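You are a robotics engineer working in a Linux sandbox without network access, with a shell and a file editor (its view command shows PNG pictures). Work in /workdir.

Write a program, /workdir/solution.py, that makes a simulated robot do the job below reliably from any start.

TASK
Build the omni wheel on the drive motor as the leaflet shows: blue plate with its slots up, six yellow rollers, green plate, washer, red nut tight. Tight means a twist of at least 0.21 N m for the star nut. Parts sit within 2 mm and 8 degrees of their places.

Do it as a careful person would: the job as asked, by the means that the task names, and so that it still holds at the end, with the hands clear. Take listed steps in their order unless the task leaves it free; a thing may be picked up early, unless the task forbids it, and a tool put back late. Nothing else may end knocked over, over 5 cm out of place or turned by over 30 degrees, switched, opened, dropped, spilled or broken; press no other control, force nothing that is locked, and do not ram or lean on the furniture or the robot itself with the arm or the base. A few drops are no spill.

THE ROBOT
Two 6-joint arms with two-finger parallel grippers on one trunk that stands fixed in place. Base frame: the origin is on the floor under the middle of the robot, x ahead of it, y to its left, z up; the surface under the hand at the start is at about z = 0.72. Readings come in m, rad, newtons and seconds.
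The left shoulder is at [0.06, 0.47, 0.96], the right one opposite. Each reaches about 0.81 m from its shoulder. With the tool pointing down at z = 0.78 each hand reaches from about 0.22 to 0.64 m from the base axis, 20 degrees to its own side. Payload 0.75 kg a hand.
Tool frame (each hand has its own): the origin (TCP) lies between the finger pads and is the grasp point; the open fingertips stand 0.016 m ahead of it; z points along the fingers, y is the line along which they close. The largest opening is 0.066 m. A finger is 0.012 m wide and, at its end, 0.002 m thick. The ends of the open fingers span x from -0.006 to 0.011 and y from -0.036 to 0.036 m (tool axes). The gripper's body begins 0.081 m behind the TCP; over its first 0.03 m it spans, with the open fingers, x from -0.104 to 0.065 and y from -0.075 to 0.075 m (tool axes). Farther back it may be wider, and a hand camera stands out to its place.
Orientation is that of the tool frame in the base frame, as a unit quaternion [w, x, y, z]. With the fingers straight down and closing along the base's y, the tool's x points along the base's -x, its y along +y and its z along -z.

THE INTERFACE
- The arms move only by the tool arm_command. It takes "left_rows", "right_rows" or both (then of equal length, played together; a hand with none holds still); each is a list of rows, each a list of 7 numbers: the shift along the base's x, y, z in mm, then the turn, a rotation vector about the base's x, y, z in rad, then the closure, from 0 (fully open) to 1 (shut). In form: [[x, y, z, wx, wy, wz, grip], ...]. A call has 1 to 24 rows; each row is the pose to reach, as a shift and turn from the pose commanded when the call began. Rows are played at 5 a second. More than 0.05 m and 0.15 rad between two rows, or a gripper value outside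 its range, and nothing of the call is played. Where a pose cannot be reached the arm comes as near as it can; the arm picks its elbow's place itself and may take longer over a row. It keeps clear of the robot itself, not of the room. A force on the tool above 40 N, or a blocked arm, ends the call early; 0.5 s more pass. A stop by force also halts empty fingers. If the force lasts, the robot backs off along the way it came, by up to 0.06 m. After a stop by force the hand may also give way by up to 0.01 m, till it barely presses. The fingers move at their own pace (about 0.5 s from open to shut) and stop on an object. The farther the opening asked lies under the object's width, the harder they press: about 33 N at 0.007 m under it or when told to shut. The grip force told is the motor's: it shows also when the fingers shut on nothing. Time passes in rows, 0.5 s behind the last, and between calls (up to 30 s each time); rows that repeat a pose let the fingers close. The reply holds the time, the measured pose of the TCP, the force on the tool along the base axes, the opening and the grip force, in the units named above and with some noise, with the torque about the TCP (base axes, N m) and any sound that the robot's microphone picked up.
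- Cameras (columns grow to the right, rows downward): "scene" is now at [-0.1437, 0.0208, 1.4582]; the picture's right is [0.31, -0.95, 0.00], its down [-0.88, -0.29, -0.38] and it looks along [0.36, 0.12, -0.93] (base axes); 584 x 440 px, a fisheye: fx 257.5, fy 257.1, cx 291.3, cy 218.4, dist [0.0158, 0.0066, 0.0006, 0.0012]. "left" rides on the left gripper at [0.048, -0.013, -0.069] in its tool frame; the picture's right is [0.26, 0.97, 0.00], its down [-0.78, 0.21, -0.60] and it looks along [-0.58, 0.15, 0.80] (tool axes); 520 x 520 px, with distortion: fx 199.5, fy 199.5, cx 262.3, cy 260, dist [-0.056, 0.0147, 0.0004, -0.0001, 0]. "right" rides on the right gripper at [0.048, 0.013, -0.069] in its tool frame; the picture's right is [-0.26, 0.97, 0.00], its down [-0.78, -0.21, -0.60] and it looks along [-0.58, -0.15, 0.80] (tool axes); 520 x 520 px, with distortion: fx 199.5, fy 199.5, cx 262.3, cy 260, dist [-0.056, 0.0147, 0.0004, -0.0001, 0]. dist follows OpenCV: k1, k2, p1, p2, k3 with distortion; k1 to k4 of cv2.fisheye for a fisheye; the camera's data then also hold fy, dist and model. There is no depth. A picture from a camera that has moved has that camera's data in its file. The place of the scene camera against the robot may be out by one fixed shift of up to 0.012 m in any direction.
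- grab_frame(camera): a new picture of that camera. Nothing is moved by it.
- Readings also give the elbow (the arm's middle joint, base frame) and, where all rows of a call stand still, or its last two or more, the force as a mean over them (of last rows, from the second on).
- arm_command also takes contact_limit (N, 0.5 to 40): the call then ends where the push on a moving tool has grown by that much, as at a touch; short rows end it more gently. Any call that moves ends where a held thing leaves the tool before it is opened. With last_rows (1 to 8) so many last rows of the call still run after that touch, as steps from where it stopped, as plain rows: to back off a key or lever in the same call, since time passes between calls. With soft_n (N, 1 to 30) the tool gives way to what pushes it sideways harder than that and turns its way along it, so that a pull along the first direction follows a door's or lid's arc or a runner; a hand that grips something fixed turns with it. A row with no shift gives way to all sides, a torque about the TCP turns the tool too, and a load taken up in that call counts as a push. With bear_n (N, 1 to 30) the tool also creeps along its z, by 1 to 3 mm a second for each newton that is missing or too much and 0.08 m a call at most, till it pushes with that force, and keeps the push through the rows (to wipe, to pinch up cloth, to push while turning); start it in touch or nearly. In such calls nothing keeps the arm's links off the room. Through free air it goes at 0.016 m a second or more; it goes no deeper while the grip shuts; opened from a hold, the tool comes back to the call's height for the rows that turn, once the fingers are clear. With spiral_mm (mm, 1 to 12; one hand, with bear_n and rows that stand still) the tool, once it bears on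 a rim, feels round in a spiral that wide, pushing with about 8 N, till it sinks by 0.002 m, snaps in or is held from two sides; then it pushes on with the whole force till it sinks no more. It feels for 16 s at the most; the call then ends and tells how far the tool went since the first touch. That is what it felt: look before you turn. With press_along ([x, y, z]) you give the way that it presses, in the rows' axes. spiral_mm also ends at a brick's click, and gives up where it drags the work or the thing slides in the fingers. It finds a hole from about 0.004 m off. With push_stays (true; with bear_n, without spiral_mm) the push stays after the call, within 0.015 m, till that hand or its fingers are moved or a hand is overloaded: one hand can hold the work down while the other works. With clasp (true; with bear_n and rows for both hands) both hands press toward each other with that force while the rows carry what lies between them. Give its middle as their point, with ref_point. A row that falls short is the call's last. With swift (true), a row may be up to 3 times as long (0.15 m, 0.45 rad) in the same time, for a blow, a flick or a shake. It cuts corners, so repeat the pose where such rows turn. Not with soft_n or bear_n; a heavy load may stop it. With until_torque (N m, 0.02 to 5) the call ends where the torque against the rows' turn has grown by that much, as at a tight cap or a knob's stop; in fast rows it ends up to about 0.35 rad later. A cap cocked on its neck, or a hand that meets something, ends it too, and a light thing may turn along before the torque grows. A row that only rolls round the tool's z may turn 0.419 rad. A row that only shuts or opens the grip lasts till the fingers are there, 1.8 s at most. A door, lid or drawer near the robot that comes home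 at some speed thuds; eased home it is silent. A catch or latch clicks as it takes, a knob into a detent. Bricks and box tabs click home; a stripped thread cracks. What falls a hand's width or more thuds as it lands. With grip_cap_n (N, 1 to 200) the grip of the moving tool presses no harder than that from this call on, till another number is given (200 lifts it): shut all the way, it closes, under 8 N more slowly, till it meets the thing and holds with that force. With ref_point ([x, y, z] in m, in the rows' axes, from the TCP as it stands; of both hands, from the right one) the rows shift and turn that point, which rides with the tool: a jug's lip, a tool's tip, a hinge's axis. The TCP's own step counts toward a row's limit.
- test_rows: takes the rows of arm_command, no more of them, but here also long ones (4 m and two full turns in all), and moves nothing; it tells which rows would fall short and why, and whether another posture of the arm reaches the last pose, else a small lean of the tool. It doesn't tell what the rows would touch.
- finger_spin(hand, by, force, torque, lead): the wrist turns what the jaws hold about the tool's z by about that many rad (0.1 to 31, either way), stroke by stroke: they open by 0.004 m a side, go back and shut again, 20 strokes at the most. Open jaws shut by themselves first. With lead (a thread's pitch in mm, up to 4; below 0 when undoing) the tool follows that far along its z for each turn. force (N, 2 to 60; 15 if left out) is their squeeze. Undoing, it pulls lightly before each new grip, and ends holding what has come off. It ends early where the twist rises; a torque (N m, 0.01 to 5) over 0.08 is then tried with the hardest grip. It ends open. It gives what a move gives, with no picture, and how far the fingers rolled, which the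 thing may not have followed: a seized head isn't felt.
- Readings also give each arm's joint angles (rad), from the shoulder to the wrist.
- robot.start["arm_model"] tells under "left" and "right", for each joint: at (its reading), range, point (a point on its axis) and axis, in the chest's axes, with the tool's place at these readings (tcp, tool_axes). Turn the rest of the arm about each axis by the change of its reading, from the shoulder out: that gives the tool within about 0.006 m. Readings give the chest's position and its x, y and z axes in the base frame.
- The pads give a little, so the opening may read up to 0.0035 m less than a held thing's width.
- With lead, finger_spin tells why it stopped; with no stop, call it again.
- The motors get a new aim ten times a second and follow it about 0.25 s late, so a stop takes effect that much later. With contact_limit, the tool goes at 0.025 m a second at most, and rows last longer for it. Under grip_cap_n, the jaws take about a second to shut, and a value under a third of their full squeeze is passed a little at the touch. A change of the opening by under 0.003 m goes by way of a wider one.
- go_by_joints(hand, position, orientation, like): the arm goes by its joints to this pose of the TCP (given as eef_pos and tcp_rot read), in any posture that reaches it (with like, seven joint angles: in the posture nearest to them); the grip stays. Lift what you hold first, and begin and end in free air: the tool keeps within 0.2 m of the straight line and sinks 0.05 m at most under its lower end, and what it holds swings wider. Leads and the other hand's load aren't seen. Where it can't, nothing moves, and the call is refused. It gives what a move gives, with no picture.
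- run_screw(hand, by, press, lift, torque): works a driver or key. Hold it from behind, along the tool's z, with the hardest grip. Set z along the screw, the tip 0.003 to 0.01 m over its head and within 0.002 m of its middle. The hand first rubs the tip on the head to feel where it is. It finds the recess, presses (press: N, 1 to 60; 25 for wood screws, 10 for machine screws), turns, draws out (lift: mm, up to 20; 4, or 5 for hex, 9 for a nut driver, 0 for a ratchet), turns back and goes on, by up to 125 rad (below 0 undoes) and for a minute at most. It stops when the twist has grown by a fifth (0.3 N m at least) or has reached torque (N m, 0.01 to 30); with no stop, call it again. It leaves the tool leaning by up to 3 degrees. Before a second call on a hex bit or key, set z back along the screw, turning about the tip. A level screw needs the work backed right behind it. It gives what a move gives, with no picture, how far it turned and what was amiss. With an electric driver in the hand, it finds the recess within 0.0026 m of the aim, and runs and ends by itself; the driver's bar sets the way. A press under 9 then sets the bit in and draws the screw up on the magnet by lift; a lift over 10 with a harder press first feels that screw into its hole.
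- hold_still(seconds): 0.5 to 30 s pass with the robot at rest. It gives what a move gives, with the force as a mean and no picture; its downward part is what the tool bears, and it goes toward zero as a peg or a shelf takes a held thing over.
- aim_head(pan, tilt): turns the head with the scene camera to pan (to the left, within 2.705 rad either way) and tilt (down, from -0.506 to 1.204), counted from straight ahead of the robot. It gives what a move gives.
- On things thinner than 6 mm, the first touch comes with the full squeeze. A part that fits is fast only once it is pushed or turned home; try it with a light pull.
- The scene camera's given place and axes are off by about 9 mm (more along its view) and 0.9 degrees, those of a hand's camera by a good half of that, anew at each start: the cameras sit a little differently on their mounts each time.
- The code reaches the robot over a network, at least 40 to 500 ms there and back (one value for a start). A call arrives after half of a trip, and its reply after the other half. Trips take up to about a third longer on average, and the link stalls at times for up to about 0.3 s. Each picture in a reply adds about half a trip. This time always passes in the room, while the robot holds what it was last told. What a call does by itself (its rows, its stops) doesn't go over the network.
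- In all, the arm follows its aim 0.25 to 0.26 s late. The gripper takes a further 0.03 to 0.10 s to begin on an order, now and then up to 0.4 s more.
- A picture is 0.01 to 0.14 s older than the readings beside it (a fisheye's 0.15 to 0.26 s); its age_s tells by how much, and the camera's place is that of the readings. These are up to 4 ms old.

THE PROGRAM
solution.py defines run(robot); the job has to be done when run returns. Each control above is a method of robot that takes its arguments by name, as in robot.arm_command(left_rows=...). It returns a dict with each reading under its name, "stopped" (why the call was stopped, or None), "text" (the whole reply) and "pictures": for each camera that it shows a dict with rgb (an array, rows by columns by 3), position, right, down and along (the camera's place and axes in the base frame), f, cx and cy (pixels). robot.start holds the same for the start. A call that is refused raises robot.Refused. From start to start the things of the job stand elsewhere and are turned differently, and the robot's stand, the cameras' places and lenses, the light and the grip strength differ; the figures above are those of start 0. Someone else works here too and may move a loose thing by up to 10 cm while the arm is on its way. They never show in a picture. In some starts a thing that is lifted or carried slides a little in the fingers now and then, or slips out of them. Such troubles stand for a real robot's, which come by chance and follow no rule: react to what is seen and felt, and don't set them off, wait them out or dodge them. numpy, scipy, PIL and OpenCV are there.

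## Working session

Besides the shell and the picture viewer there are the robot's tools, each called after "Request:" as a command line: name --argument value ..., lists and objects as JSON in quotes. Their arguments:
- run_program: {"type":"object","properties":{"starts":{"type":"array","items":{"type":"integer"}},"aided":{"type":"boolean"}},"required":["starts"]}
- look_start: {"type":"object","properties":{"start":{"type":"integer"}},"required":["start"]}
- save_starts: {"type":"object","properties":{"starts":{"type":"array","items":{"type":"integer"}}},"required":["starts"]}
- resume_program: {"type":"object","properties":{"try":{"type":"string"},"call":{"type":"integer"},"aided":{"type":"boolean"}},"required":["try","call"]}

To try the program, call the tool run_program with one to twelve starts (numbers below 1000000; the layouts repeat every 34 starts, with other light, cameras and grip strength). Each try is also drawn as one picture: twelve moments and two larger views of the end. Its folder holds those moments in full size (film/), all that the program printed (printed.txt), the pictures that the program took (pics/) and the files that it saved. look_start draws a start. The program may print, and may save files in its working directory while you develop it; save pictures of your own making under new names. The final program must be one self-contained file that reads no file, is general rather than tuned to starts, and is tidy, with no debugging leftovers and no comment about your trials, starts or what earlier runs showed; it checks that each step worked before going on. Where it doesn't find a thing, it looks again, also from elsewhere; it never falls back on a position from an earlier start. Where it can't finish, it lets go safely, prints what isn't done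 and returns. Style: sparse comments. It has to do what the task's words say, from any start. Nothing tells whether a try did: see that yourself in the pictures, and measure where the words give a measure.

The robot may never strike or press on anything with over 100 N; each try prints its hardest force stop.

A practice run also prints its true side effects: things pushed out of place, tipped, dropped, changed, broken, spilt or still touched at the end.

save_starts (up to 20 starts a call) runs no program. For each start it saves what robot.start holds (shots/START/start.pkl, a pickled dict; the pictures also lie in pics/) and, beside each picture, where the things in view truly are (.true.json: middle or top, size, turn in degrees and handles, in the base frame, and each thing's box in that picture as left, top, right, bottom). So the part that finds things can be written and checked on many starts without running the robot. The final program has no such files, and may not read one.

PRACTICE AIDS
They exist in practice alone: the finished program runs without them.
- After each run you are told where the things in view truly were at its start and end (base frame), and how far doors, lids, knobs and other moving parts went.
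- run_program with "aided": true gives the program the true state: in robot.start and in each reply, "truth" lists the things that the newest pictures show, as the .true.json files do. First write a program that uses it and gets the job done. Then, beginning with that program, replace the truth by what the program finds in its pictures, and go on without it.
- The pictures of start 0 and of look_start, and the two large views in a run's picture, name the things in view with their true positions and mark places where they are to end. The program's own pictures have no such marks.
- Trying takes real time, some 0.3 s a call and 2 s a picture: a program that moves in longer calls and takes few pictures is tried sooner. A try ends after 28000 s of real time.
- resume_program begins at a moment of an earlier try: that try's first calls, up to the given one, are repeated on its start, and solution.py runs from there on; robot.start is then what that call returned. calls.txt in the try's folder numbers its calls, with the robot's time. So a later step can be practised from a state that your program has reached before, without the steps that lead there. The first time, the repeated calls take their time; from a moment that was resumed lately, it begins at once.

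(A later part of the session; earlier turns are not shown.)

```bash
cd /workdir && ls && wc -l src/*.py dev/*.py
```

```text
__pycache__
dev
pics
runs
shots
solution.py
src
start0
tmp
    88 src/a_head.py
   107 src/b_view.py
    94 src/c_shape.py
   149 src/d_fit.py
   310 src/e_arm.py
    88 src/f_parts.py
   121 src/g_room.py
   183 src/h_gauge.py
   134 src/i_scene.py
   626 src/k_job.py
    42 dev/ba8.py
    39 dev/cam.py
    12 dev/close.py
    52 dev/exp008.py
    24 dev/fake.py
   106 dev/lib.py
    11 dev/parts.py
    70 dev/plan.py
    12 dev/reach.py
     7 dev/sub.py
    74 dev/xl.py
    36 dev/xlib.py
  2385 total
```

```bash
cd /workdir && cat src/a_head.py src/b_view.py src/c_shape.py src/d_fit.py
```

```text
"""Builds the omni wheel on the drive motor: blue plate, six rollers, green plate, washer, nut."""
import copy

import cv2
import numpy as np
from scipy import ndimage
from scipy.optimize import linear_sum_assignment
from scipy.spatial import ConvexHull
from scipy.spatial.transform import Rotation

MM = 1e-3
DEG = np.pi / 180
SIXTH = np.pi / 3
UP = np.array([0.0, 0.0, 1.0])
HANDS = ("left", "right")
TABLE = 0.72


# ---------------------------------------------------------------- rigid motions

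def rot(v):
    return Rotation.from_rotvec(v).as_matrix()


def rotvec(R):
    return Rotation.from_matrix(R).as_rotvec()


def rz(a):
    c, s = np.cos(a), np.sin(a)
    return np.array([[c, -s, 0], [s, c, 0], [0, 0, 1.0]])


def pose(p=(0, 0, 0), R=None):
    T = np.eye(4)
    T[:3, 3] = p
    if R is not None:
        T[:3, :3] = R
    return T


def inv(T):
    return pose(-T[:3, :3].T @ T[:3, 3], T[:3, :3].T)


def apply(T, X):
    return np.asarray(X) @ T[:3, :3].T + T[:3, 3]


def shifted(T, d):
    return pose(T[:3, 3] + d, T[:3, :3])


def unit(v):
    return v / np.maximum(np.linalg.norm(v, axis=-1, keepdims=True), 1e-12)


def wrap(a, period=2 * np.pi):
    return (a + period / 2) % period - period / 2


def heading(v):
    return np.arctan2(v[1], v[0])


def flat(a):
    return np.array([np.cos(a), np.sin(a), 0.0])


def gap(A, B):
    """Shift and turn that lead from pose A to pose B."""
    return np.r_[B[:3, 3] - A[:3, 3], rotvec(B[:3, :3] @ A[:3, :3].T)]


def nudged(T, d):
    return pose(T[:3, 3] + d[:3], rot(d[3:]) @ T[:3, :3])


def lever(pivot, point):
    """How a shift and a turn about the pivot move a pose at the point."""
    return np.block([[np.eye(3), np.cross(np.eye(3), point - pivot).T], [np.zeros((3, 3)), np.eye(3)]])


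def turn_between(a, b):
    axis = np.cross(a, b)
    return rot(unit(axis) * np.arctan2(np.linalg.norm(axis), a @ b))


# ---------------------------------------------------------------- pictures

# Hue and its half width in degrees, and the saturation at which a pixel begins to count and counts in full.
HUES = {"blue": (216, 18, 0.22, 0.38), "green": (142, 26, 0.15, 0.30),
        "red": (350, 22, 0.20, 0.38), "yellow": (51, 20, 0.42, 0.58)}


class View:
    """One picture with its lens; T is the camera's pose."""

    def __init__(self, pic):
        self.rgb = np.asarray(pic["rgb"], np.float32)
        u, _, v = np.linalg.svd(np.array([pic["right"], pic["down"], pic["along"]], float).T)
        self.T = pose(pic["position"], u @ v)
        self.f = np.array([pic["f"], pic.get("fy", pic["f"])])
        self.c = np.array([pic["cx"], pic["cy"]])
        self.k = np.r_[pic.get("dist", []), np.zeros(5)]
        self.fisheye = pic.get("model") == "fisheye"
        self.size = np.array(self.rgb.shape[1::-1])
        self.maps = {}

    def _bend(self, r2):
        k = self.k
        if self.fisheye:
            return 1 + r2 * (k[0] + r2 * (k[1] + r2 * (k[2] + r2 * k[3])))
        return 1 + r2 * (k[0] + r2 * (k[1] + r2 * k[4]))

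    def _skew(self, a):
        x, y, k = a[..., 0], a[..., 1], self.k
        r2 = x * x + y * y
        return np.stack([2 * k[2] * x * y + k[3] * (r2 + 2 * x * x),
                         k[2] * (r2 + 2 * y * y) + 2 * k[3] * x * y], -1)

    def project(self, X):
        """Pixels of points given in the camera's frame."""
        if self.fisheye:
            r = np.maximum(np.hypot(X[..., 0], X[..., 1]), 1e-9)
            t = np.arctan2(r, X[..., 2])
            a = X[..., :2] * (t * self._bend(t * t) / r)[..., None]
        else:
            a = np.clip(X[..., :2] / np.maximum(X[..., 2:], 1e-4), -4, 4)
            a = a * self._bend((a * a).sum(-1))[..., None] + self._skew(a)
        return a * self.f + self.c

    def rays(self, uv):
        d = (np.asarray(uv, float) - self.c) / self.f
        a = d
        for _ in range(12):
            a = (d if self.fisheye else d - self._skew(a)) / self._bend((a * a).sum(-1))[..., None]
        if self.fisheye:
            t = np.maximum(np.linalg.norm(a, axis=-1, keepdims=True), 1e-9)
            return np.concatenate([a * np.sin(t) / t, np.cos(t)], -1)
        return unit(np.concatenate([a, np.ones_like(a[..., :1])], -1))

    def pixels(self, X):
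        return self.project(apply(inv(self.T), X))

    def on_level(self, uv, z):
        r = self.rays(uv) @ self.T[:3, :3].T
        return self.T[:3, 3] + r * ((z - self.T[2, 3]) / np.minimum(r[..., 2], -1e-3))[..., None]

    def inside(self, uv, margin=3):
        return ((uv > margin) & (uv < self.size - 1 - margin)).all(-1)

    def sample(self, image, uv):
        shape = uv.shape[:-1]
        if uv.size == 0:
            return np.zeros(shape + image.shape[2:], np.float32)
        m = uv.reshape(shape[0], -1, 2).astype(np.float32)
        out = cv2.remap(image, m, None, cv2.INTER_LINEAR, borderMode=cv2.BORDER_REPLICATE)
        return out.reshape(shape + image.shape[2:])

    def colour(self, name):
        """How much each pixel looks like the plastic of that colour, 0 to 1."""
        if name not in self.maps:
            rgb = cv2.GaussianBlur(self.balanced(), (0, 0), 0.6)
            middle, width, pale, full = HUES[name]
            off = wrap(cv2.cvtColor(rgb, cv2.COLOR_RGB2HSV)[..., 0] - middle, 360)
            strength = (rgb.max(-1) - rgb.min(-1)) / (rgb.max(-1) + 12)
            if name == "yellow":
                # Wood is more orange and paler.
                strength = strength + 0.012 * np.minimum(off + 11, 15)
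            self.maps[name] = (ramp(np.abs(off), width + 8, width) * ramp(strength, pale, full)).astype(np.float32)
        return self.maps[name]

    def slopes(self):
        """Gradients of the brightness, relative to it."""
        if "slopes" not in self.maps:
            grey = cv2.GaussianBlur(np.log(self.rgb.mean(-1) + 30), (0, 0), 0.9)
            self.maps["slopes"] = np.dstack(np.gradient(grey)[::-1])
        return self.maps["slopes"]

    def balanced(self):
        """The picture with the colour cast taken out, going by its greyish parts."""
        if "balanced" not in self.maps:
            px = self.rgb[::4, ::4].reshape(-1, 3)
            top, low = px.max(1), px.min(1)
            grey = px[(top > 50) & (top < 245) & (top - low < 0.33 * top)]
            cast = np.median(grey / grey.mean(1, keepdims=True), 0) if len(grey) > 200 else np.ones(3)
            self.maps["balanced"] = self.rgb / cast.astype(np.float32)
        return self.maps["balanced"]


def ramp(v, zero, one):
    return np.clip((v - zero) / (one - zero), 0, 1)


# ---------------------------------------------------------------- shapes

class Shape:
    """A union of convex pieces, with points strewn along their edges.

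    keep picks the points that are fit to measure by; creases says whether edges within the outline show."""

    def __init__(self, pieces, spacing=0.8 * MM, keep=None, creases=False):
        planes, self.starts, self.creases, rows = [], [], creases, []
        for corners in pieces:
            hull = ConvexHull(corners)
            self.starts.append(sum(map(len, planes)))
            planes.append(hull.equations[np.unique(hull.equations.round(6), axis=0, return_index=True)[1]])
            for i, (tri, near) in enumerate(zip(hull.simplices, hull.neighbors)):
                for k, j in enumerate(near):
                    n1, n2 = hull.equations[i, :3], hull.equations[j, :3]
                    if j < i or n1 @ n2 > 1 - 1e-7:
                        continue
                    a, b = corners[np.delete(tri, k)]
                    length = np.linalg.norm(b - a)
                    count = max(1, round(length / spacing))
                    for s in (np.arange(count) + 0.5) / count:
                        rows.append(np.r_[a + s * (b - a), (b - a) / length, n1, n2, length / count])
        self.planes = np.vstack(planes).astype(np.float32)
        rows = np.array(rows)
        for a, b in ((1, 1), (1, -0.3), (-0.3, 1)):
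            rows = rows[self.depth(rows[:, :3] + 0.1 * MM * (a * rows[:, 6:9] + b * rows[:, 9:12])) > 0.005 * MM]
        rows = rows[keep(*rows[:, :3].T / MM)] if keep else rows
        self.points, self.tangents, self.n1, self.n2 = (rows[:, i:i + 3] for i in (0, 3, 6, 9))
        self.lengths = rows[:, 12]
        self.size = np.linalg.norm(np.vstack(pieces), axis=1).max()

    def depth(self, X):
        """Roughly how far points lie outside the shape."""
        d = X @ self.planes[:, :3].T + self.planes[:, 3]
        return np.maximum.reduceat(d, self.starts, axis=1).min(1)

    def reach(self, eye, directions):
        """Length of each ray up to the shape, infinite where it misses."""
        slope = directions.astype(np.float32) @ self.planes[:, :3].T
        slope[slope == 0] = 1e-12
        t = -(self.planes[:, :3] @ eye + self.planes[:, 3]).astype(np.float32) / slope
        enter = np.maximum.reduceat(np.where(slope < 0, t, 0), self.starts, axis=1)
        leave = np.minimum.reduceat(np.where(slope > 0, t, np.inf), self.starts, axis=1)
        return np.where(enter < leave, enter, np.inf).min(1)

    def reach_from_camera(self, T, rays):
        return self.reach(inv(T)[:3, 3], rays @ T[:3, :3])


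def prism(outline, z0, z1):
    outline = np.asarray(outline, float)
    return np.vstack([np.c_[outline, np.full(len(outline), z)] for z in (z0, z1)]) * MM


def box(low, high):
    return prism([(x, y) for x in (low[0], high[0]) for y in (low[1], high[1])], low[2], high[2])


def ring(radius, n, phase=0.0):
    a = phase + 2 * np.pi * np.arange(n) / n
    return radius * np.c_[np.cos(a), np.sin(a)]


def square(half):
    return ring(half * np.sqrt(2), 4, np.pi / 4)


def hexagon(apothem, phase=0.0):
    return ring(apothem / np.cos(SIXTH / 2), 6, phase)


def lathe(profile, n=32):
    """A convex body of revolution from (radius, height) pairs in mm."""
    return np.vstack([np.c_[ring(r, n), np.full(n, z)] for r, z in profile]) * MM


def sixfold(pieces):
    return [p @ rz(k * SIXTH).T for k in range(6) for p in pieces]


def hex_sector(inner, outer, z0, z1):
    t = np.tan(SIXTH / 2)
    return prism([(inner, -inner * t), (inner, inner * t), (outer, outer * t), (outer, -outer * t)], z0, z1)


def post(core, half, rim, z0, z1):
    """The wedge between two roller pockets."""
    first = np.arcsin(half / rim)
    arc = [rim * flat(a)[:2] for a in np.linspace(first, SIXTH - first, 5)]
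    foot = np.array([core, half, 0])
    return prism(arc + [foot[:2], (rz(SIXTH) @ (foot * [1, -1, 1]))[:2]], z0, z1)


# ---------------------------------------------------------------- fitting shapes to pictures

def outline(view, shape, T, others=(), clear=2.5):
    """Visible edge points of a shape at pose T in the camera's frame.

    Gives their indices, pixels and outward normals in the picture. The others are shapes with
    their poses, which hide it where they are in front, or anywhere if they look the same."""
    eye = inv(T)[:3, 3]
    sight = shape.points - eye
    f1, f2 = (sight * shape.n1).sum(1) < 0, (sight * shape.n2).sum(1) < 0
    wanted = f1 != f2
    if shape.creases:
        wanted |= f1 & f2 & ((shape.n1 * shape.n2).sum(1) < 0.8)
    idx = np.flatnonzero(wanted)
    X = apply(T, shape.points[idx])
    uv = view.project(X)
    along = view.project(X + 0.1 * MM * shape.tangents[idx] @ T[:3, :3].T) - uv
    normal = unit(along[:, ::-1] * [1, -1])
    side = view.project(X + 0.1 * MM * (shape.n1[idx] + shape.n2[idx]) @ T[:3, :3].T) - uv
    normal *= np.where((normal * side).sum(1) < 0, -1, 1)[:, None]
    ok = view.inside(uv, 5) & (X[:, 2] > 0.01) & (np.linalg.norm(along, axis=1) > 0.02 * view.f[0] * MM / X[:, 2])
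    idx, X, uv, normal = idx[ok], X[ok], uv[ok], normal[ok]
    if len(idx) == 0:
        return idx, uv, normal
    far = np.linalg.norm(X, axis=1)
    if shape.creases:
        ok = shape.reach_from_camera(T, view.rays(uv + 0.3 * normal)) > far - 1.0 * MM
    else:
        ok = np.ones(len(idx), bool)
        for d in (0.3, clear):
            ok[ok] = np.isinf(shape.reach_from_camera(T, view.rays(uv[ok] + d * normal[ok])))
    for other, where in others:
        for d in (-clear, clear):
            ok[ok] = other.reach_from_camera(where, view.rays(uv[ok] + d * normal[ok])) > far[ok] + (other is shape)
    return idx[ok], uv[ok], normal[ok]


def colour_edges(view, colour, uv, normal, span):
    """Offsets along the normals to where the colour ends, and how sure each is."""
    steps = np.arange(-span - 2, span + 2.01, 0.5)
    v = view.sample(view.colour(colour), uv[:, None] + steps[:, None] * normal[:, None])
    drop = (v[:, :-8] + v[:, 2:-6] - v[:, 6:-2] - v[:, 8:]) / 2
    steps = steps[4:-4]
    best = np.argmax(drop * np.exp(-0.5 * (steps / (1.2 * span)) ** 2), 1)
    sure = drop[np.arange(len(uv)), best]
    offset = steps[best]
    fine = np.arange(-2.5, 2.51, 0.5)
    for _ in range(2):
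        c = view.sample(view.rgb, uv[:, None] + (offset[:, None] + fine)[..., None] * normal[:, None])
        inner, outer = c[:, :2].mean(1), c[:, -2:].mean(1)
        across = inner - outer
        share = ((c - outer[:, None]) * across[:, None]).sum(-1) / ((across * across).sum(-1)[:, None] + 1)
        offset = offset + np.clip(np.clip(share, 0, 1).sum(1) * 0.5 - 2.75, -1.2, 1.2)
    return offset, ramp(sure, 0.2, 0.5)


def plain_edges(view, uv, normal, span):
    """The same for any edge, whatever its colours."""
    steps = np.arange(-span - 1.5, span + 1.51, 0.5)
    along = normal[:, None, ::-1] * [1, -1]
    at = uv[:, None] + steps[:, None] * normal[:, None]
    c = sum(view.sample(view.rgb, at + s * along) for s in (-1, 0, 1)) / 3
    rise = np.linalg.norm(c[:, 4:] - c[:, :-4], axis=-1) / ((c[:, 4:] + c[:, :-4]).mean(-1) + 60)
    steps = steps[2:-2]
    peak = (rise[:, 1:-1] >= rise[:, :-2]) & (rise[:, 1:-1] >= rise[:, 2:])
    worth = np.minimum(rise[:, 1:-1], 0.25) * peak * np.exp(-0.5 * (steps[1:-1] / (0.6 * span)) ** 2)
    best, row = np.argmax(worth, 1) + 1, np.arange(len(uv))
    a, b, c = rise[row, best - 1], rise[row, best], rise[row, best + 1]
    offset = steps[best] + 0.5 * np.clip((a - c) / (2 * (a - 2 * b + c) - 1e-9), -0.5, 0.5)
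    return offset, ramp(b, 0.03, 0.12) * (worth.max(1) > 0)


def slide_outline(view, shape, T, colour, others, radius):
    """Slides the outline over the picture; gives the best match's score and pose."""
    _, uv, normal = outline(view, shape, T, others)
    if len(uv) < 12:
        return 0.0, T
    picked = np.linspace(0, len(uv) - 1, min(len(uv), 160)).astype(int)
    radius = int(np.ceil(radius))
    image = view.colour(colour)[..., None] if colour else view.slopes()
    image = np.pad(image, ((radius, radius), (radius, radius), (0, 0)), mode="edge")

    def window(at):
        u, v = np.round(at).astype(int)
        return image[v:v + 2 * radius + 1, u:u + 2 * radius + 1]

    if colour:
        score = sum(window(p - 1.5 * n) - window(p + 1.5 * n) for p, n in zip(uv[picked], normal[picked]))[..., 0]
    else:
        score = sum(np.clip((np.abs(window(p) @ n) - np.abs(window(p) @ [n[1], -n[0]])) / 0.05, -0.5, 1)
                    for p, n in zip(uv[picked], normal[picked]))
    best = np.array(np.unravel_index(np.argmax(score), score.shape))[::-1] - radius
    middle = uv.mean(0)
    R = turn_between(*view.rays(np.array([middle, middle + best])))
    pivot = view.rays(middle) * np.linalg.norm(apply(T, shape.points.mean(0)))
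    return score.max() / len(picked), shifted(T, R @ pivot - pivot)


def shift_dark_shape(view, shape, T):
    """Shifts a dark shape in space till it is darker just inside its outline than just outside."""
    idx, _, normal = outline(view, shape, T)
    idx, normal = idx[::2], normal[::2]
    light = cv2.GaussianBlur(np.log(view.rgb.mean(-1) + 10), (0, 0), 1.0)
    for step, count in ((2 * MM, 8), (0.6 * MM, 3)):
        shifts = (np.mgrid[(slice(-count, count + 1),) * 3].reshape(3, -1).T * step)[:, None]
        uv = view.project(apply(T, shape.points[idx]) + shifts)
        rise = view.sample(light, uv + 2500 * step * normal) - view.sample(light, uv - 2500 * step * normal)
        T = shifted(T, shifts[np.clip(rise, -0.4, 0.4).mean(1).argmax(), 0])
    return T


class Fit:
    """A shape's pose in the camera's frame, with what the picture tells about it.

    share is the part of the outline that was found, count its length in steps of four pixels."""

    def __init__(self, T, info, share, count):
        self.T, self.info, self.share, self.count = T, info, share, count


def fit_shape(view, shape, T, colour=None, others=(), prior=None, spans=(8, 5, 3, 2, 2)):
    """Moves the pose T till the shape's edges lie on the picture's.

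    prior is (pose, 6x6 information) for shifts and turns about the shape's origin."""
    T0, firm = prior if prior else (T, np.diag([1 / 0.05 ** 2] * 3 + [1 / 0.5 ** 2] * 3))
    for span in spans:
        idx, uv, normal = outline(view, shape, T, others)
        if len(idx) < 12:
            return Fit(T, np.zeros((6, 6)), 0.0, 0.0)
        offset, sure = colour_edges(view, colour, uv, normal, span) if colour else plain_edges(view, uv, normal, span)
        goal = uv + offset[:, None] * normal
        # Neighbouring pixels tell much the same, so a point counts by the length that it stands for.
        X = apply(T, shape.points[idx])
        ends = view.project(X + shape.lengths[idx, None] * shape.tangents[idx] @ T[:3, :3].T)
        weight = np.minimum(np.linalg.norm(ends - uv, axis=1), 4) / 4
        for _ in range(3):
            X = apply(T, shape.points[idx])
            at = view.project(X)
            slope = np.stack([((view.project(X + 1e-5 * e) - at) * normal).sum(1) for e in np.eye(3)], 1) / 1e-5
            J = np.c_[slope, np.cross(X - T[:3, 3], slope)]
            miss = ((goal - at) * normal).sum(1)
            scale = 0.25 * span
            w = weight * sure / (1 + (miss / scale) ** 2) ** 2 / max(scale, 0.5) ** 2
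            info = J.T @ (J * w[:, None])
            T = nudged(T, np.linalg.solve(info + firm, J.T @ (w * miss) + firm @ gap(T, T0)))
    count = (weight * (np.abs(miss) < 1.0) * (sure > 0.3)).sum()
    return Fit(T, info, count / weight.sum(), count)
```

```bash
cd /workdir && cat src/e_arm.py src/f_parts.py
```

```text
# ---------------------------------------------------------------- arms

def rx(a):
    c, s = np.cos(a), np.sin(a)
    return np.array([[1.0, 0, 0], [0, c, -s], [0, s, c]])


def ry(a):
    c, s = np.cos(a), np.sin(a)
    return np.array([[c, 0, s], [0, 1.0, 0], [-s, 0, c]])


DOWN = np.diag([-1.0, 1.0, -1.0])
AHEAD = ry(np.pi / 2)


def facing(yaw, lean=0.0, side=0.0):
    """Fingers down, the camera looking along yaw; lean tips them that way, side to the left of it."""
    return rz(yaw) @ ry(-lean) @ rx(side) @ DOWN


class Chain:
    """Kinematics of one arm. The angles are signed as for the right arm."""

    def __init__(self, model, chest):
        points = np.array(model["point"])
        self.shoulder = points[1] + chest
        upper = points[3] - points[1]
        self.upper = np.linalg.norm(upper)
        self.fore = np.linalg.norm(points[5] - points[3])
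        self.hand = np.linalg.norm(model["tcp"] - points[5])
        self.crook = np.arcsin(upper @ np.cross(model["axis"][1], UP) / self.upper) - model["at"][1]
        mirror = np.sign(model["axis"][0][2])
        self.signs = np.array([mirror, 1, 1, mirror, 1, mirror])
        self.limits = np.array(model["range"])[[0, 1, 3, 4, 5, 6]]
        self.offset, self.stand, self.ahead = np.zeros(6), np.eye(3), AHEAD
        turned = self.fk(np.array(model["at"])[[0, 1, 3, 4, 5, 6]] * self.signs)[:3, :3]
        self.ahead = AHEAD @ rot(rotvec(turned.T @ np.transpose(model["tool_axes"])))

    def frames(self, q):
        """The tool's pose, and each joint's axis and a point on it."""
        q = q + self.offset
        A = self.stand @ rz(q[0])
        elbow = self.shoulder + self.upper * (A @ ry(q[1] + self.crook))[:, 2]
        B = A @ ry(q[1] + q[2] - np.pi / 2)
        wrist = elbow + self.fore * B[:, 0]
        C = B @ rx(q[3]) @ ry(q[4])
        T = pose(wrist + self.hand * C[:, 0], C @ rx(q[5]) @ self.ahead)
        return (T, np.array([A[:, 2], A[:, 1], A[:, 1], B[:, 0], C[:, 1], C[:, 0]]),
                np.array([self.shoulder, self.shoulder, elbow, wrist, wrist, wrist]))

    def fk(self, q):
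        return self.frames(q)[0]

    def jacobian(self, q):
        T, axes, points = self.frames(q)
        return np.c_[np.cross(axes, T[:3, 3] - points), axes].T

    def sag(self, q):
        """How far gravity pulls each joint from its aim."""
        T, axes, points = self.frames(q)
        weight = points[3] + np.array([[0], [0.25], [0.25], [1], [1], [0]]) * (T[:3, 3] - points[3])
        return (np.cross(weight - points, -UP) * axes).sum(1) * [0, 0.040, 0.030, 0.06, 0.022, 0]

    def ik(self, T):
        """Joint angles for a pose, elbow up and wrist bent down; None beyond the reach."""
        w = (T[:3, 3] - self.hand * T[:3, :3] @ self.ahead[0] - self.shoulder) @ self.stand
        far = np.linalg.norm(w)
        bend = (far ** 2 - self.upper ** 2 - self.fore ** 2) / (2 * self.upper * self.fore)
        if abs(bend) > 1:
            return None
        bend = np.arccos(bend)
        q0 = heading(w)
        q1 = (np.arctan2(np.hypot(w[0], w[1]), w[2]) - self.crook
              - np.arctan2(self.fore * np.sin(bend), self.upper + self.fore * np.cos(bend)))
        q2 = bend + self.crook
        M = (self.stand @ rz(q0) @ ry(q1 + q2 - np.pi / 2)).T @ T[:3, :3] @ self.ahead.T
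        return np.array([q0, q1, q2, np.arctan2(M[1, 0], -M[2, 0]), np.arccos(np.clip(M[0, 0], -1, 1)),
                         np.arctan2(M[0, 1], M[0, 2])]) - self.offset

    def ease(self, q):
        """Room in rad to the nearest limit, stretched elbow or straight wrist."""
        if q is None:
            return -1.0
        return min((q - self.limits[:, 0]).min(), (self.limits[:, 1] - q).min(), q[2] - self.crook - 0.2, q[4] - 0.2)


class Interrupted(Exception):
    """A move ended early."""


class Arm:
    """Moves one arm to a fraction of a millimetre by leading each joint through its friction.

    A joint sticks while its aim is within some play around it; the middle and the
    half width of that play are learnt from the moves."""

    WIDE = 0.066
    PLAY = np.array([4, 10.5, 8, 3, 1.5, 3]) * 1e-3

    def __init__(self, robot, name):
        self.robot, self.name = robot, name
        self.chain = Chain(robot.start["arm_model"][name], np.array(robot.start["chest position"]))
        self.play = np.r_[np.zeros(6), self.PLAY]
        self.doubt = np.diag(np.r_[np.full(6, 0.003), 0.3 * self.PLAY] ** 2)
        self.closure = 0.0
        self.read(robot.start)
        self.sent = self.q.copy()
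        self.mount = inv(self.chain.fk(self.q)) @ View(robot.start["pictures"][name]).T
        self.true = copy.deepcopy(self.chain)
        self.held = self.grip = None
        self.adrift = False

    def read(self, reply):
        q = np.array(reply[self.name + "_joint angles"])[[0, 1, 3, 4, 5, 6]] * self.chain.signs
        told = pose(reply[self.name + "_eef_pos"], Rotation.from_quat(np.roll(reply[self.name + "_tcp_rot"], -1)).as_matrix())
        trust = np.array([12, 12, 12, 1.5, 1.5, 1.5])
        J = trust[:, None] * self.chain.jacobian(q)
        self.q = q + np.linalg.solve(J.T @ J + np.eye(6), J.T @ (trust * gap(self.chain.fk(q), told)))
        self.opening = reply[self.name + "_opening"]
        self.squeeze = reply[self.name + "_grip_force"]
        self.reply = reply

    def tool(self):
        return self.true.fk(self.q)

    def middle(self, q):
        return self.play[:6] - self.chain.sag(q)

    def send(self, aims, **options):
        """Plays joint aims as rows."""
        poses = [self.chain.fk(self.sent)]
        for T in map(self.chain.fk, aims):
            d = gap(poses[-1], T)
            n = 1 + int(max(np.linalg.norm(d[:3]) / 0.048, np.linalg.norm(d[3:]) / 0.145))
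            poses += [nudged(poses[-1], d * (i + 1) / n) for i in range(n)]
        for i in range(0, len(poses) - 1, 24):
            rows = np.array([gap(poses[i], T) for T in poses[i + 1:i + 25]])
            self.play_rows(rows, **options)
        self.sent = np.array(aims[-1])

    def play_rows(self, rows, **options):
        rows = np.round(rows * [1e3, 1e3, 1e3, 1, 1, 1], 7)
        rows = np.c_[rows, np.full(len(rows), self.closure)]
        self.read(self.robot.arm_command(**{self.name + "_rows": rows.tolist()}, **options))
        if rows[:, 3:6].any():
            # The tool's commanded turn is met only to a few thousandths of a radian, anew each time.
            spread = 0.003 * np.linalg.pinv(self.chain.jacobian(self.q), 0.01)[:, 3:]
            self.doubt[:6, :6] += spread @ spread.T
        short = "out of reach" in self.reply["text"]
        if self.reply["stopped"] or short:
            self.sent, self.adrift = self.q + short * self.middle(self.q), True
            raise Interrupted(self.reply["stopped"] or "out of reach")

    def pin(self, q):
        """Goes to nearby angles by the robot's own joint move, which pins down the commanded pose."""
        aim = q + self.middle(q)
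        T = self.chain.fk(aim)
        x, y, z, w = Rotation.from_matrix(T[:3, :3]).as_quat().tolist()
        self.read(self.robot.go_by_joints(hand=self.name, position=T[:3, 3].tolist(), orientation=[w, x, y, z],
                                          like=list(self.reply[self.name + "_joint angles"])))
        self.sent, self.adrift = aim, False
        self.doubt[:6, :6] += np.eye(6) * 0.002 ** 2

    def confirm(self, q, within):
        """Makes sure that the arm has come to about these angles."""
        if np.linalg.norm(gap(self.chain.fk(q), self.chain.fk(self.q)) * [1, 1, 1, 0.2, 0.2, 0.2]) > within:
            self.adrift = True
            raise Interrupted("the arm is held up")

    def learn(self, before, way):
        """Takes in where the joints came to rest, having last been led this way."""
        travel = np.abs(self.q - before)
        drift = 0.0002 + 0.004 * min(travel.max(), 0.5)
        self.doubt += drift ** 2 * np.diag(np.r_[0.3, 1, 1, 0.3, 0.3, 0.3, np.full(6, 0.05)])
        for j in range(6):
            slack = self.sent[j] - self.q[j] - self.middle(self.q)[j]
            if abs(slack) > self.play[6 + j]:
                side = np.sign(slack)
            elif way[j] and ((self.q[j] - before[j]) * way[j] > 0.0015 or travel[j] > 0.03):
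                side = way[j]
            else:
                continue
            h = np.eye(12)[j] + side * np.eye(12)[6 + j]
            gain = self.doubt @ h / (h @ self.doubt @ h + 0.0009 ** 2)
            self.play += gain * (slack - side * self.play[6 + j])
            self.play = np.r_[np.clip(self.play[:6], -0.012, 0.012), np.clip(self.play[6:], 0.3 * self.PLAY, 2 * self.PLAY)]
            self.doubt -= np.outer(gain, h @ self.doubt)

    def follow(self, path, free=True, settle=0, **options):
        """Takes the joints through these angles; free says that nothing is touched on the way."""
        before, last, way, aims = self.q, self.q, np.zeros(6), []
        for q in path:
            way = np.where(np.abs(q - last) > 2e-4, np.sign(q - last), way)
            if not aims:
                aims.append(last + self.middle(last) + self.play[6:] * way)
            aims.append(q + self.middle(q) + self.play[6:] * way)
            last = q
        self.send(aims + aims[-1:] * settle, **options)
        L("follow", self, path[-1])
        if free:
            self.confirm(path[-1], 14 * MM)
            self.learn(before, way)

    def angles(self, T):
        q = self.true.ik(T)
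        if self.chain.ease(q) < -0.1:
            raise Interrupted("out of reach")
        return q

    def glide(self, *poses, pace=0.008, turn=0.06, free=True, **options):
        """Goes along straight lines through these true poses of the tool."""
        path = []
        for A, B in zip((self.tool(),) + poses, poses):
            d = gap(A, B)
            n = 1 + int(max(np.linalg.norm(d[:3]) / pace, np.linalg.norm(d[3:]) / turn))
            path += [self.angles(nudged(A, d * (i + 1) / n)) for i in range(n)]
        self.follow(path, free, **options)

    def slide(self, goal, point, lax=0.06, free=True):
        """Takes a point of the tool to the goal without commanding a turn, which is the most exact way.

        The higher lax is, the greater a miss is put up with rather than turning a joint back."""
        step, start = goal - apply(self.tool(), point), self.chain.fk(self.sent)
        aim = self.chain.ik(shifted(start, step))
        if aim is None:
            raise Interrupted("out of reach")
        q = self.q + aim - self.sent
        end = self.true.fk(q)
        J = lever(end[:3, 3], apply(end, point)) @ self.true.jacobian(q)
        miss = np.r_[apply(end, point) - goal, 0, 0, 0]
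        per_shift = np.linalg.inv(self.chain.jacobian(aim))[:, :3]
        slack, load = aim - self.q - self.middle(q), self.sent - self.q - self.middle(self.q)
        low, high = np.minimum(-self.play[6:], load), np.maximum(self.play[6:], load)
        grid, extra = np.mgrid[-1:1:21j, -1:1:21j, -1:1:21j].reshape(3, -1).T * [2.5, 8, 5] @ rz(q[0]).T * MM, 0
        for scale in (1, 0.2, 0.04):
            extras = extra + scale * grid
            pull = slack + extras @ per_shift.T
            moved = pull - np.clip(pull, low, high)
            off = (miss + (self.q + moved - q) @ J.T) * [1, 1, 0.5, 0.02, 0.02, 0.02]
            best = np.argmin((off ** 2).sum(1) + ((lax * extras) ** 2).sum(1))
            extra = extras[best]
        aim, before = self.chain.ik(shifted(start, step + extra)), self.q
        if aim is None:
            raise Interrupted("out of reach")
        n = 1 + int(np.linalg.norm(step) / 0.004)
        self.play_rows(np.outer(np.minimum(np.arange(1, n + 2) / n, 1), np.r_[step + extra, 0, 0, 0]))
        self.sent = aim
        L("slide", self, before, moved[best], step, extra, apply(self.tool(), point) - goal)
        if free:
            self.confirm(before + moved[best], 5 * MM)
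            self.learn(before, np.sign(moved[best]))

    def slant(self, T):
        """The drift per height of a descent to T that leaves the most room for correcting it.

        Neither the shoulder nor the elbow should have to turn back on the way."""
        q = self.angles(T)
        rates = np.linalg.inv(self.true.jacobian(q))[1:3, :3]
        outward = flat(q[0])
        bounds = (rates @ UP) / (rates @ outward)
        drift = (max([-0.3, *bounds[bounds < 0]]) + min([0.3, *bounds[bounds >= 0]])) / 2
        return -outward * np.clip(drift, -0.12, 0.12)

    def land(self, aim, point, gate, look, within):
        """Comes down till a point of the tool is where it would be at the pose aim().

        From gate mm above it, look() may still change the aim."""
        def above(up):
            return shifted(aim(), MM * (up * UP + min(up, 10) * self.slant(aim())))

        def miss(up):
            return gap(self.tool() @ pose(point), above(up) @ pose(point))

        for attempt in range(5):
            self.glide(above(gate + 14), above(gate + 6), pace=0.0045)
            self.slide(apply(above(gate), point), point, 0.15)
            look()
            L("gate", mmdeg(miss(gate)))
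            if np.linalg.norm(miss(gate)[:2]) > 3 * MM or np.linalg.norm(miss(gate)[3:]) > 0.035:
                continue
            self.slide(apply(above(0.4 * gate), point), point, 0.12)
            for lax in (0.07, 0.04, 0.04):
                self.slide(apply(aim(), point), point, lax)
                if np.linalg.norm(miss(0)[:3] * [1, 1, 0.4]) < within * (1 + attempt / 3):
                    L("landed", mmdeg(miss(0)))
                    return
        raise Interrupted("the arm doesn't come to its aim")

    def rest(self):
        self.read(self.robot.hold_still(seconds=0.5))

    def relax(self):
        """Stops pushing on whatever the tool touches."""
        self.follow([self.q], False)

    def divide(self, a, b, step):
        """Joint angles from a to b, a row apart."""
        poses = [self.chain.fk(q) for q in np.linspace(a, b, 9)]
        rate = max(max(np.linalg.norm(d[:3]) / step, np.linalg.norm(d[3:]) / 0.12)
                   for d in map(gap, poses, poses[1:]))
        return list(np.linspace(a, b, 2 + int(8 * rate))[1:])

    def jaws(self, width, **options):
        closure = float(np.clip(1 - width / self.WIDE, 0, 1))
        if closure != self.closure:
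            self.closure = closure
            self.play_rows(np.zeros((2, 6)), **options)


# ---------------------------------------------------------------- the parts (sizes in mm)

# The middle of the fingers' end edges in the tool's frame, and half their length.
TIP, TIP_HALF = np.array([3.6, 0, 16.16]) * MM, 4.85 * MM
LEANS = np.array([-15, 0, 8, 16, 23, 29, 35, 40, 45]) * DEG


def finger_section(h):
    """Corners of a finger h mm above its end; y counts outward from where it grips."""
    return [[x, y, 16.16 - h] for x in (-1.24 - 0.363 * h, 8.43 + 0.198 * h) for y in (0.1 * h, 1.62 + 0.451 * h)]


def finger_pieces():
    base = [[x, y, z] for x, z in ((-20, -72), (20, -72), (-26, -55), (27.5, -55), (27.5, -48), (19.5, -38), (-21, -38))
            for y in (0.1 * (16 - z), 28)]
    return [np.array(finger_section(0) + finger_section(66)) * MM, np.array(base) * MM]


def fingers(opening):
    one = [piece + [0, opening / 2, 0] for piece in finger_pieces()]
    return Shape(one + [piece * [1, -1, 1] for piece in one], 1.2 * MM, lambda x, y, z: z > np.where(x > 0, -8, -33))


class Grip:
    """A way to hold a part; T is the tool's pose in the part's frame.

    The fingers reach down from the height top to low, and their ends lie by ahead beyond the part's middle.
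    A grip that isn't final only serves to bring the part nearer."""

    def __init__(self, yaw, lean, ahead, top, low, width, opening, final=True):
        R = facing(yaw, lean)
        tip = rz(yaw) @ [ahead * MM, 0, low * MM + TIP_HALF * abs(np.sin(lean))]
        self.T = pose(tip - R @ TIP, R)
        self.depth, self.width, self.opening, self.final = (top - low) * MM, width * MM, opening * MM, final


class Kind:
    """A kind of part. Its origin lies `rest` above what it stands on; it looks the same every `period`."""

    def __init__(self, name, colour, pieces, rest, radius, height, period, grips=(), spacing=0.8, keep=None):
        self.name, self.colour, self.period, self.grips = name, colour, period, grips
        self.shape = Shape(pieces, spacing * MM, keep, colour is None)
        self.rest, self.radius, self.height = rest * MM, radius * MM, height * MM
        self.twins = [pose(R=rz(a)) for a in np.arange(0, 6.28, period or 15 * DEG)]
        self.turns = np.outer(np.arange(-6, 6) * period / 12 if period else [0], UP)
        tilts = [rot(flat(a) * tilt * DEG) for tilt, n in ((14, 6), (30, 9), (48, 12)) for a in np.arange(n) * 6.28 / n]
        self.tumbles = np.array([rotvec(R @ rot(turn)) for R in [np.eye(3)] + tilts for turn in self.turns[::2]])


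def motor_pieces():
    shaft = np.vstack([prism(hexagon(5.95), 80.15, 104), prism(hexagon(5), 104.9, 104.9)])
    bolts = [prism(ring(3.87, 12) + at, 6.45, 10.9) for at in square(41.4)]
    return [prism(square(50), 0, 6.3), prism(square(1) * [25.7, 25.2], 6.45, 28.5),
            lathe([(17.1, 28.5), (17.1, 42)]), lathe([(18.4, 42), (18.4, 67.9)]), lathe([(13.9, 75.1), (13.9, 80)]),
            shaft, lathe([(3.8, 104.9), (3.8, 123.8), (2.8, 124.8)], 16)] + bolts


def nut_pieces():
    a = np.linspace(-0.5, 0.5, 11) * SIXTH
    side, top = (np.vstack([(r + 1.5 * np.cos(6 * a))[:, None] * np.c_[np.cos(a), np.sin(a)], [0, 0]])
                 for r in (14.8, 13.8))
    return sixfold([np.vstack([prism(side, 14.8, 24), prism(top, 25, 25)])]) + [lathe([(9.8, 0), (9.8, 15.8)], 24)]


def washer_pieces():
    inner, outer = ring(4.6, 24), ring(12.5, 24)
    return [prism([inner[k - 1], inner[k], outer[k - 1], outer[k]], 0, 5) for k in range(24)]


MOTOR = Kind("motor", None, motor_pieces(), 0, 70, 125, None, spacing=1.2)
BLUE = Kind("blue plate", "blue", sixfold([hex_sector(6.6, 22.56, -8.85, 0), post(22.56, 11.9, 42.5, -8.85, 0)]),
            8.85, 42.5, 9, SIXTH, [Grip(90 * DEG, a, 5.5 * np.tan(a), 0, -7.3, 45.1, 56) for a in LEANS])
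GREEN = Kind("green plate", "green", [prism(hexagon(22.65, SIXTH / 2), 0, 3.4), lathe([(14.4, 0), (14.4, 16)], 24)]
             + sixfold([post(22.65, 11.8, 42.5, 0, 3.4)]), 0, 42.5, 16, SIXTH,
             [Grip(yaw * DEG, a, 4 * np.tan(a), 16, 6, 29, 40) for a in LEANS for yaw in (0, 20, 40)])
ROLLER = Kind("roller", "yellow", [lathe([(10.5 - 2.3 * s * s, 11.18 * s) for s in np.linspace(-1, 1, 9)])
                                   @ ry(np.pi / 2).T], 10.5, 15.5, 21, np.pi,
              [Grip(90 * DEG, 0, 0, 10.5, 3.0, 22.4, 28)]
              + [Grip(0, a, 5 * np.tan(a), 10.5, -4, 21, 31, False) for a in LEANS[1::2]])
ROLLER.twins = [T @ pose(R=rx(a)) for T in ROLLER.twins for a in np.arange(0, 6.28, 7.5 * DEG)]
WASHER = Kind("washer", None, washer_pieces(), 0, 12.5, 5, None,
              [Grip(0, a, np.clip(8 * a, -1.8, 1.8), 5, 0.7, 25, 35) for a in LEANS], keep=lambda x, y, z: z > 4.9)
NUT = Kind("nut", "red", nut_pieces(), 0, 16.3, 25, SIXTH, [Grip(0, a, 5 * np.tan(a), 25, 15, 27.5, 41) for a in LEANS])

COLLAR_TOP, HEX_TOP, NUT_START, PITCH = 80 * MM, 105 * MM, 119 * MM, 1.25 * MM
POCKET, AXLE_DEPTH = 34 * MM, 2.5 * MM
```

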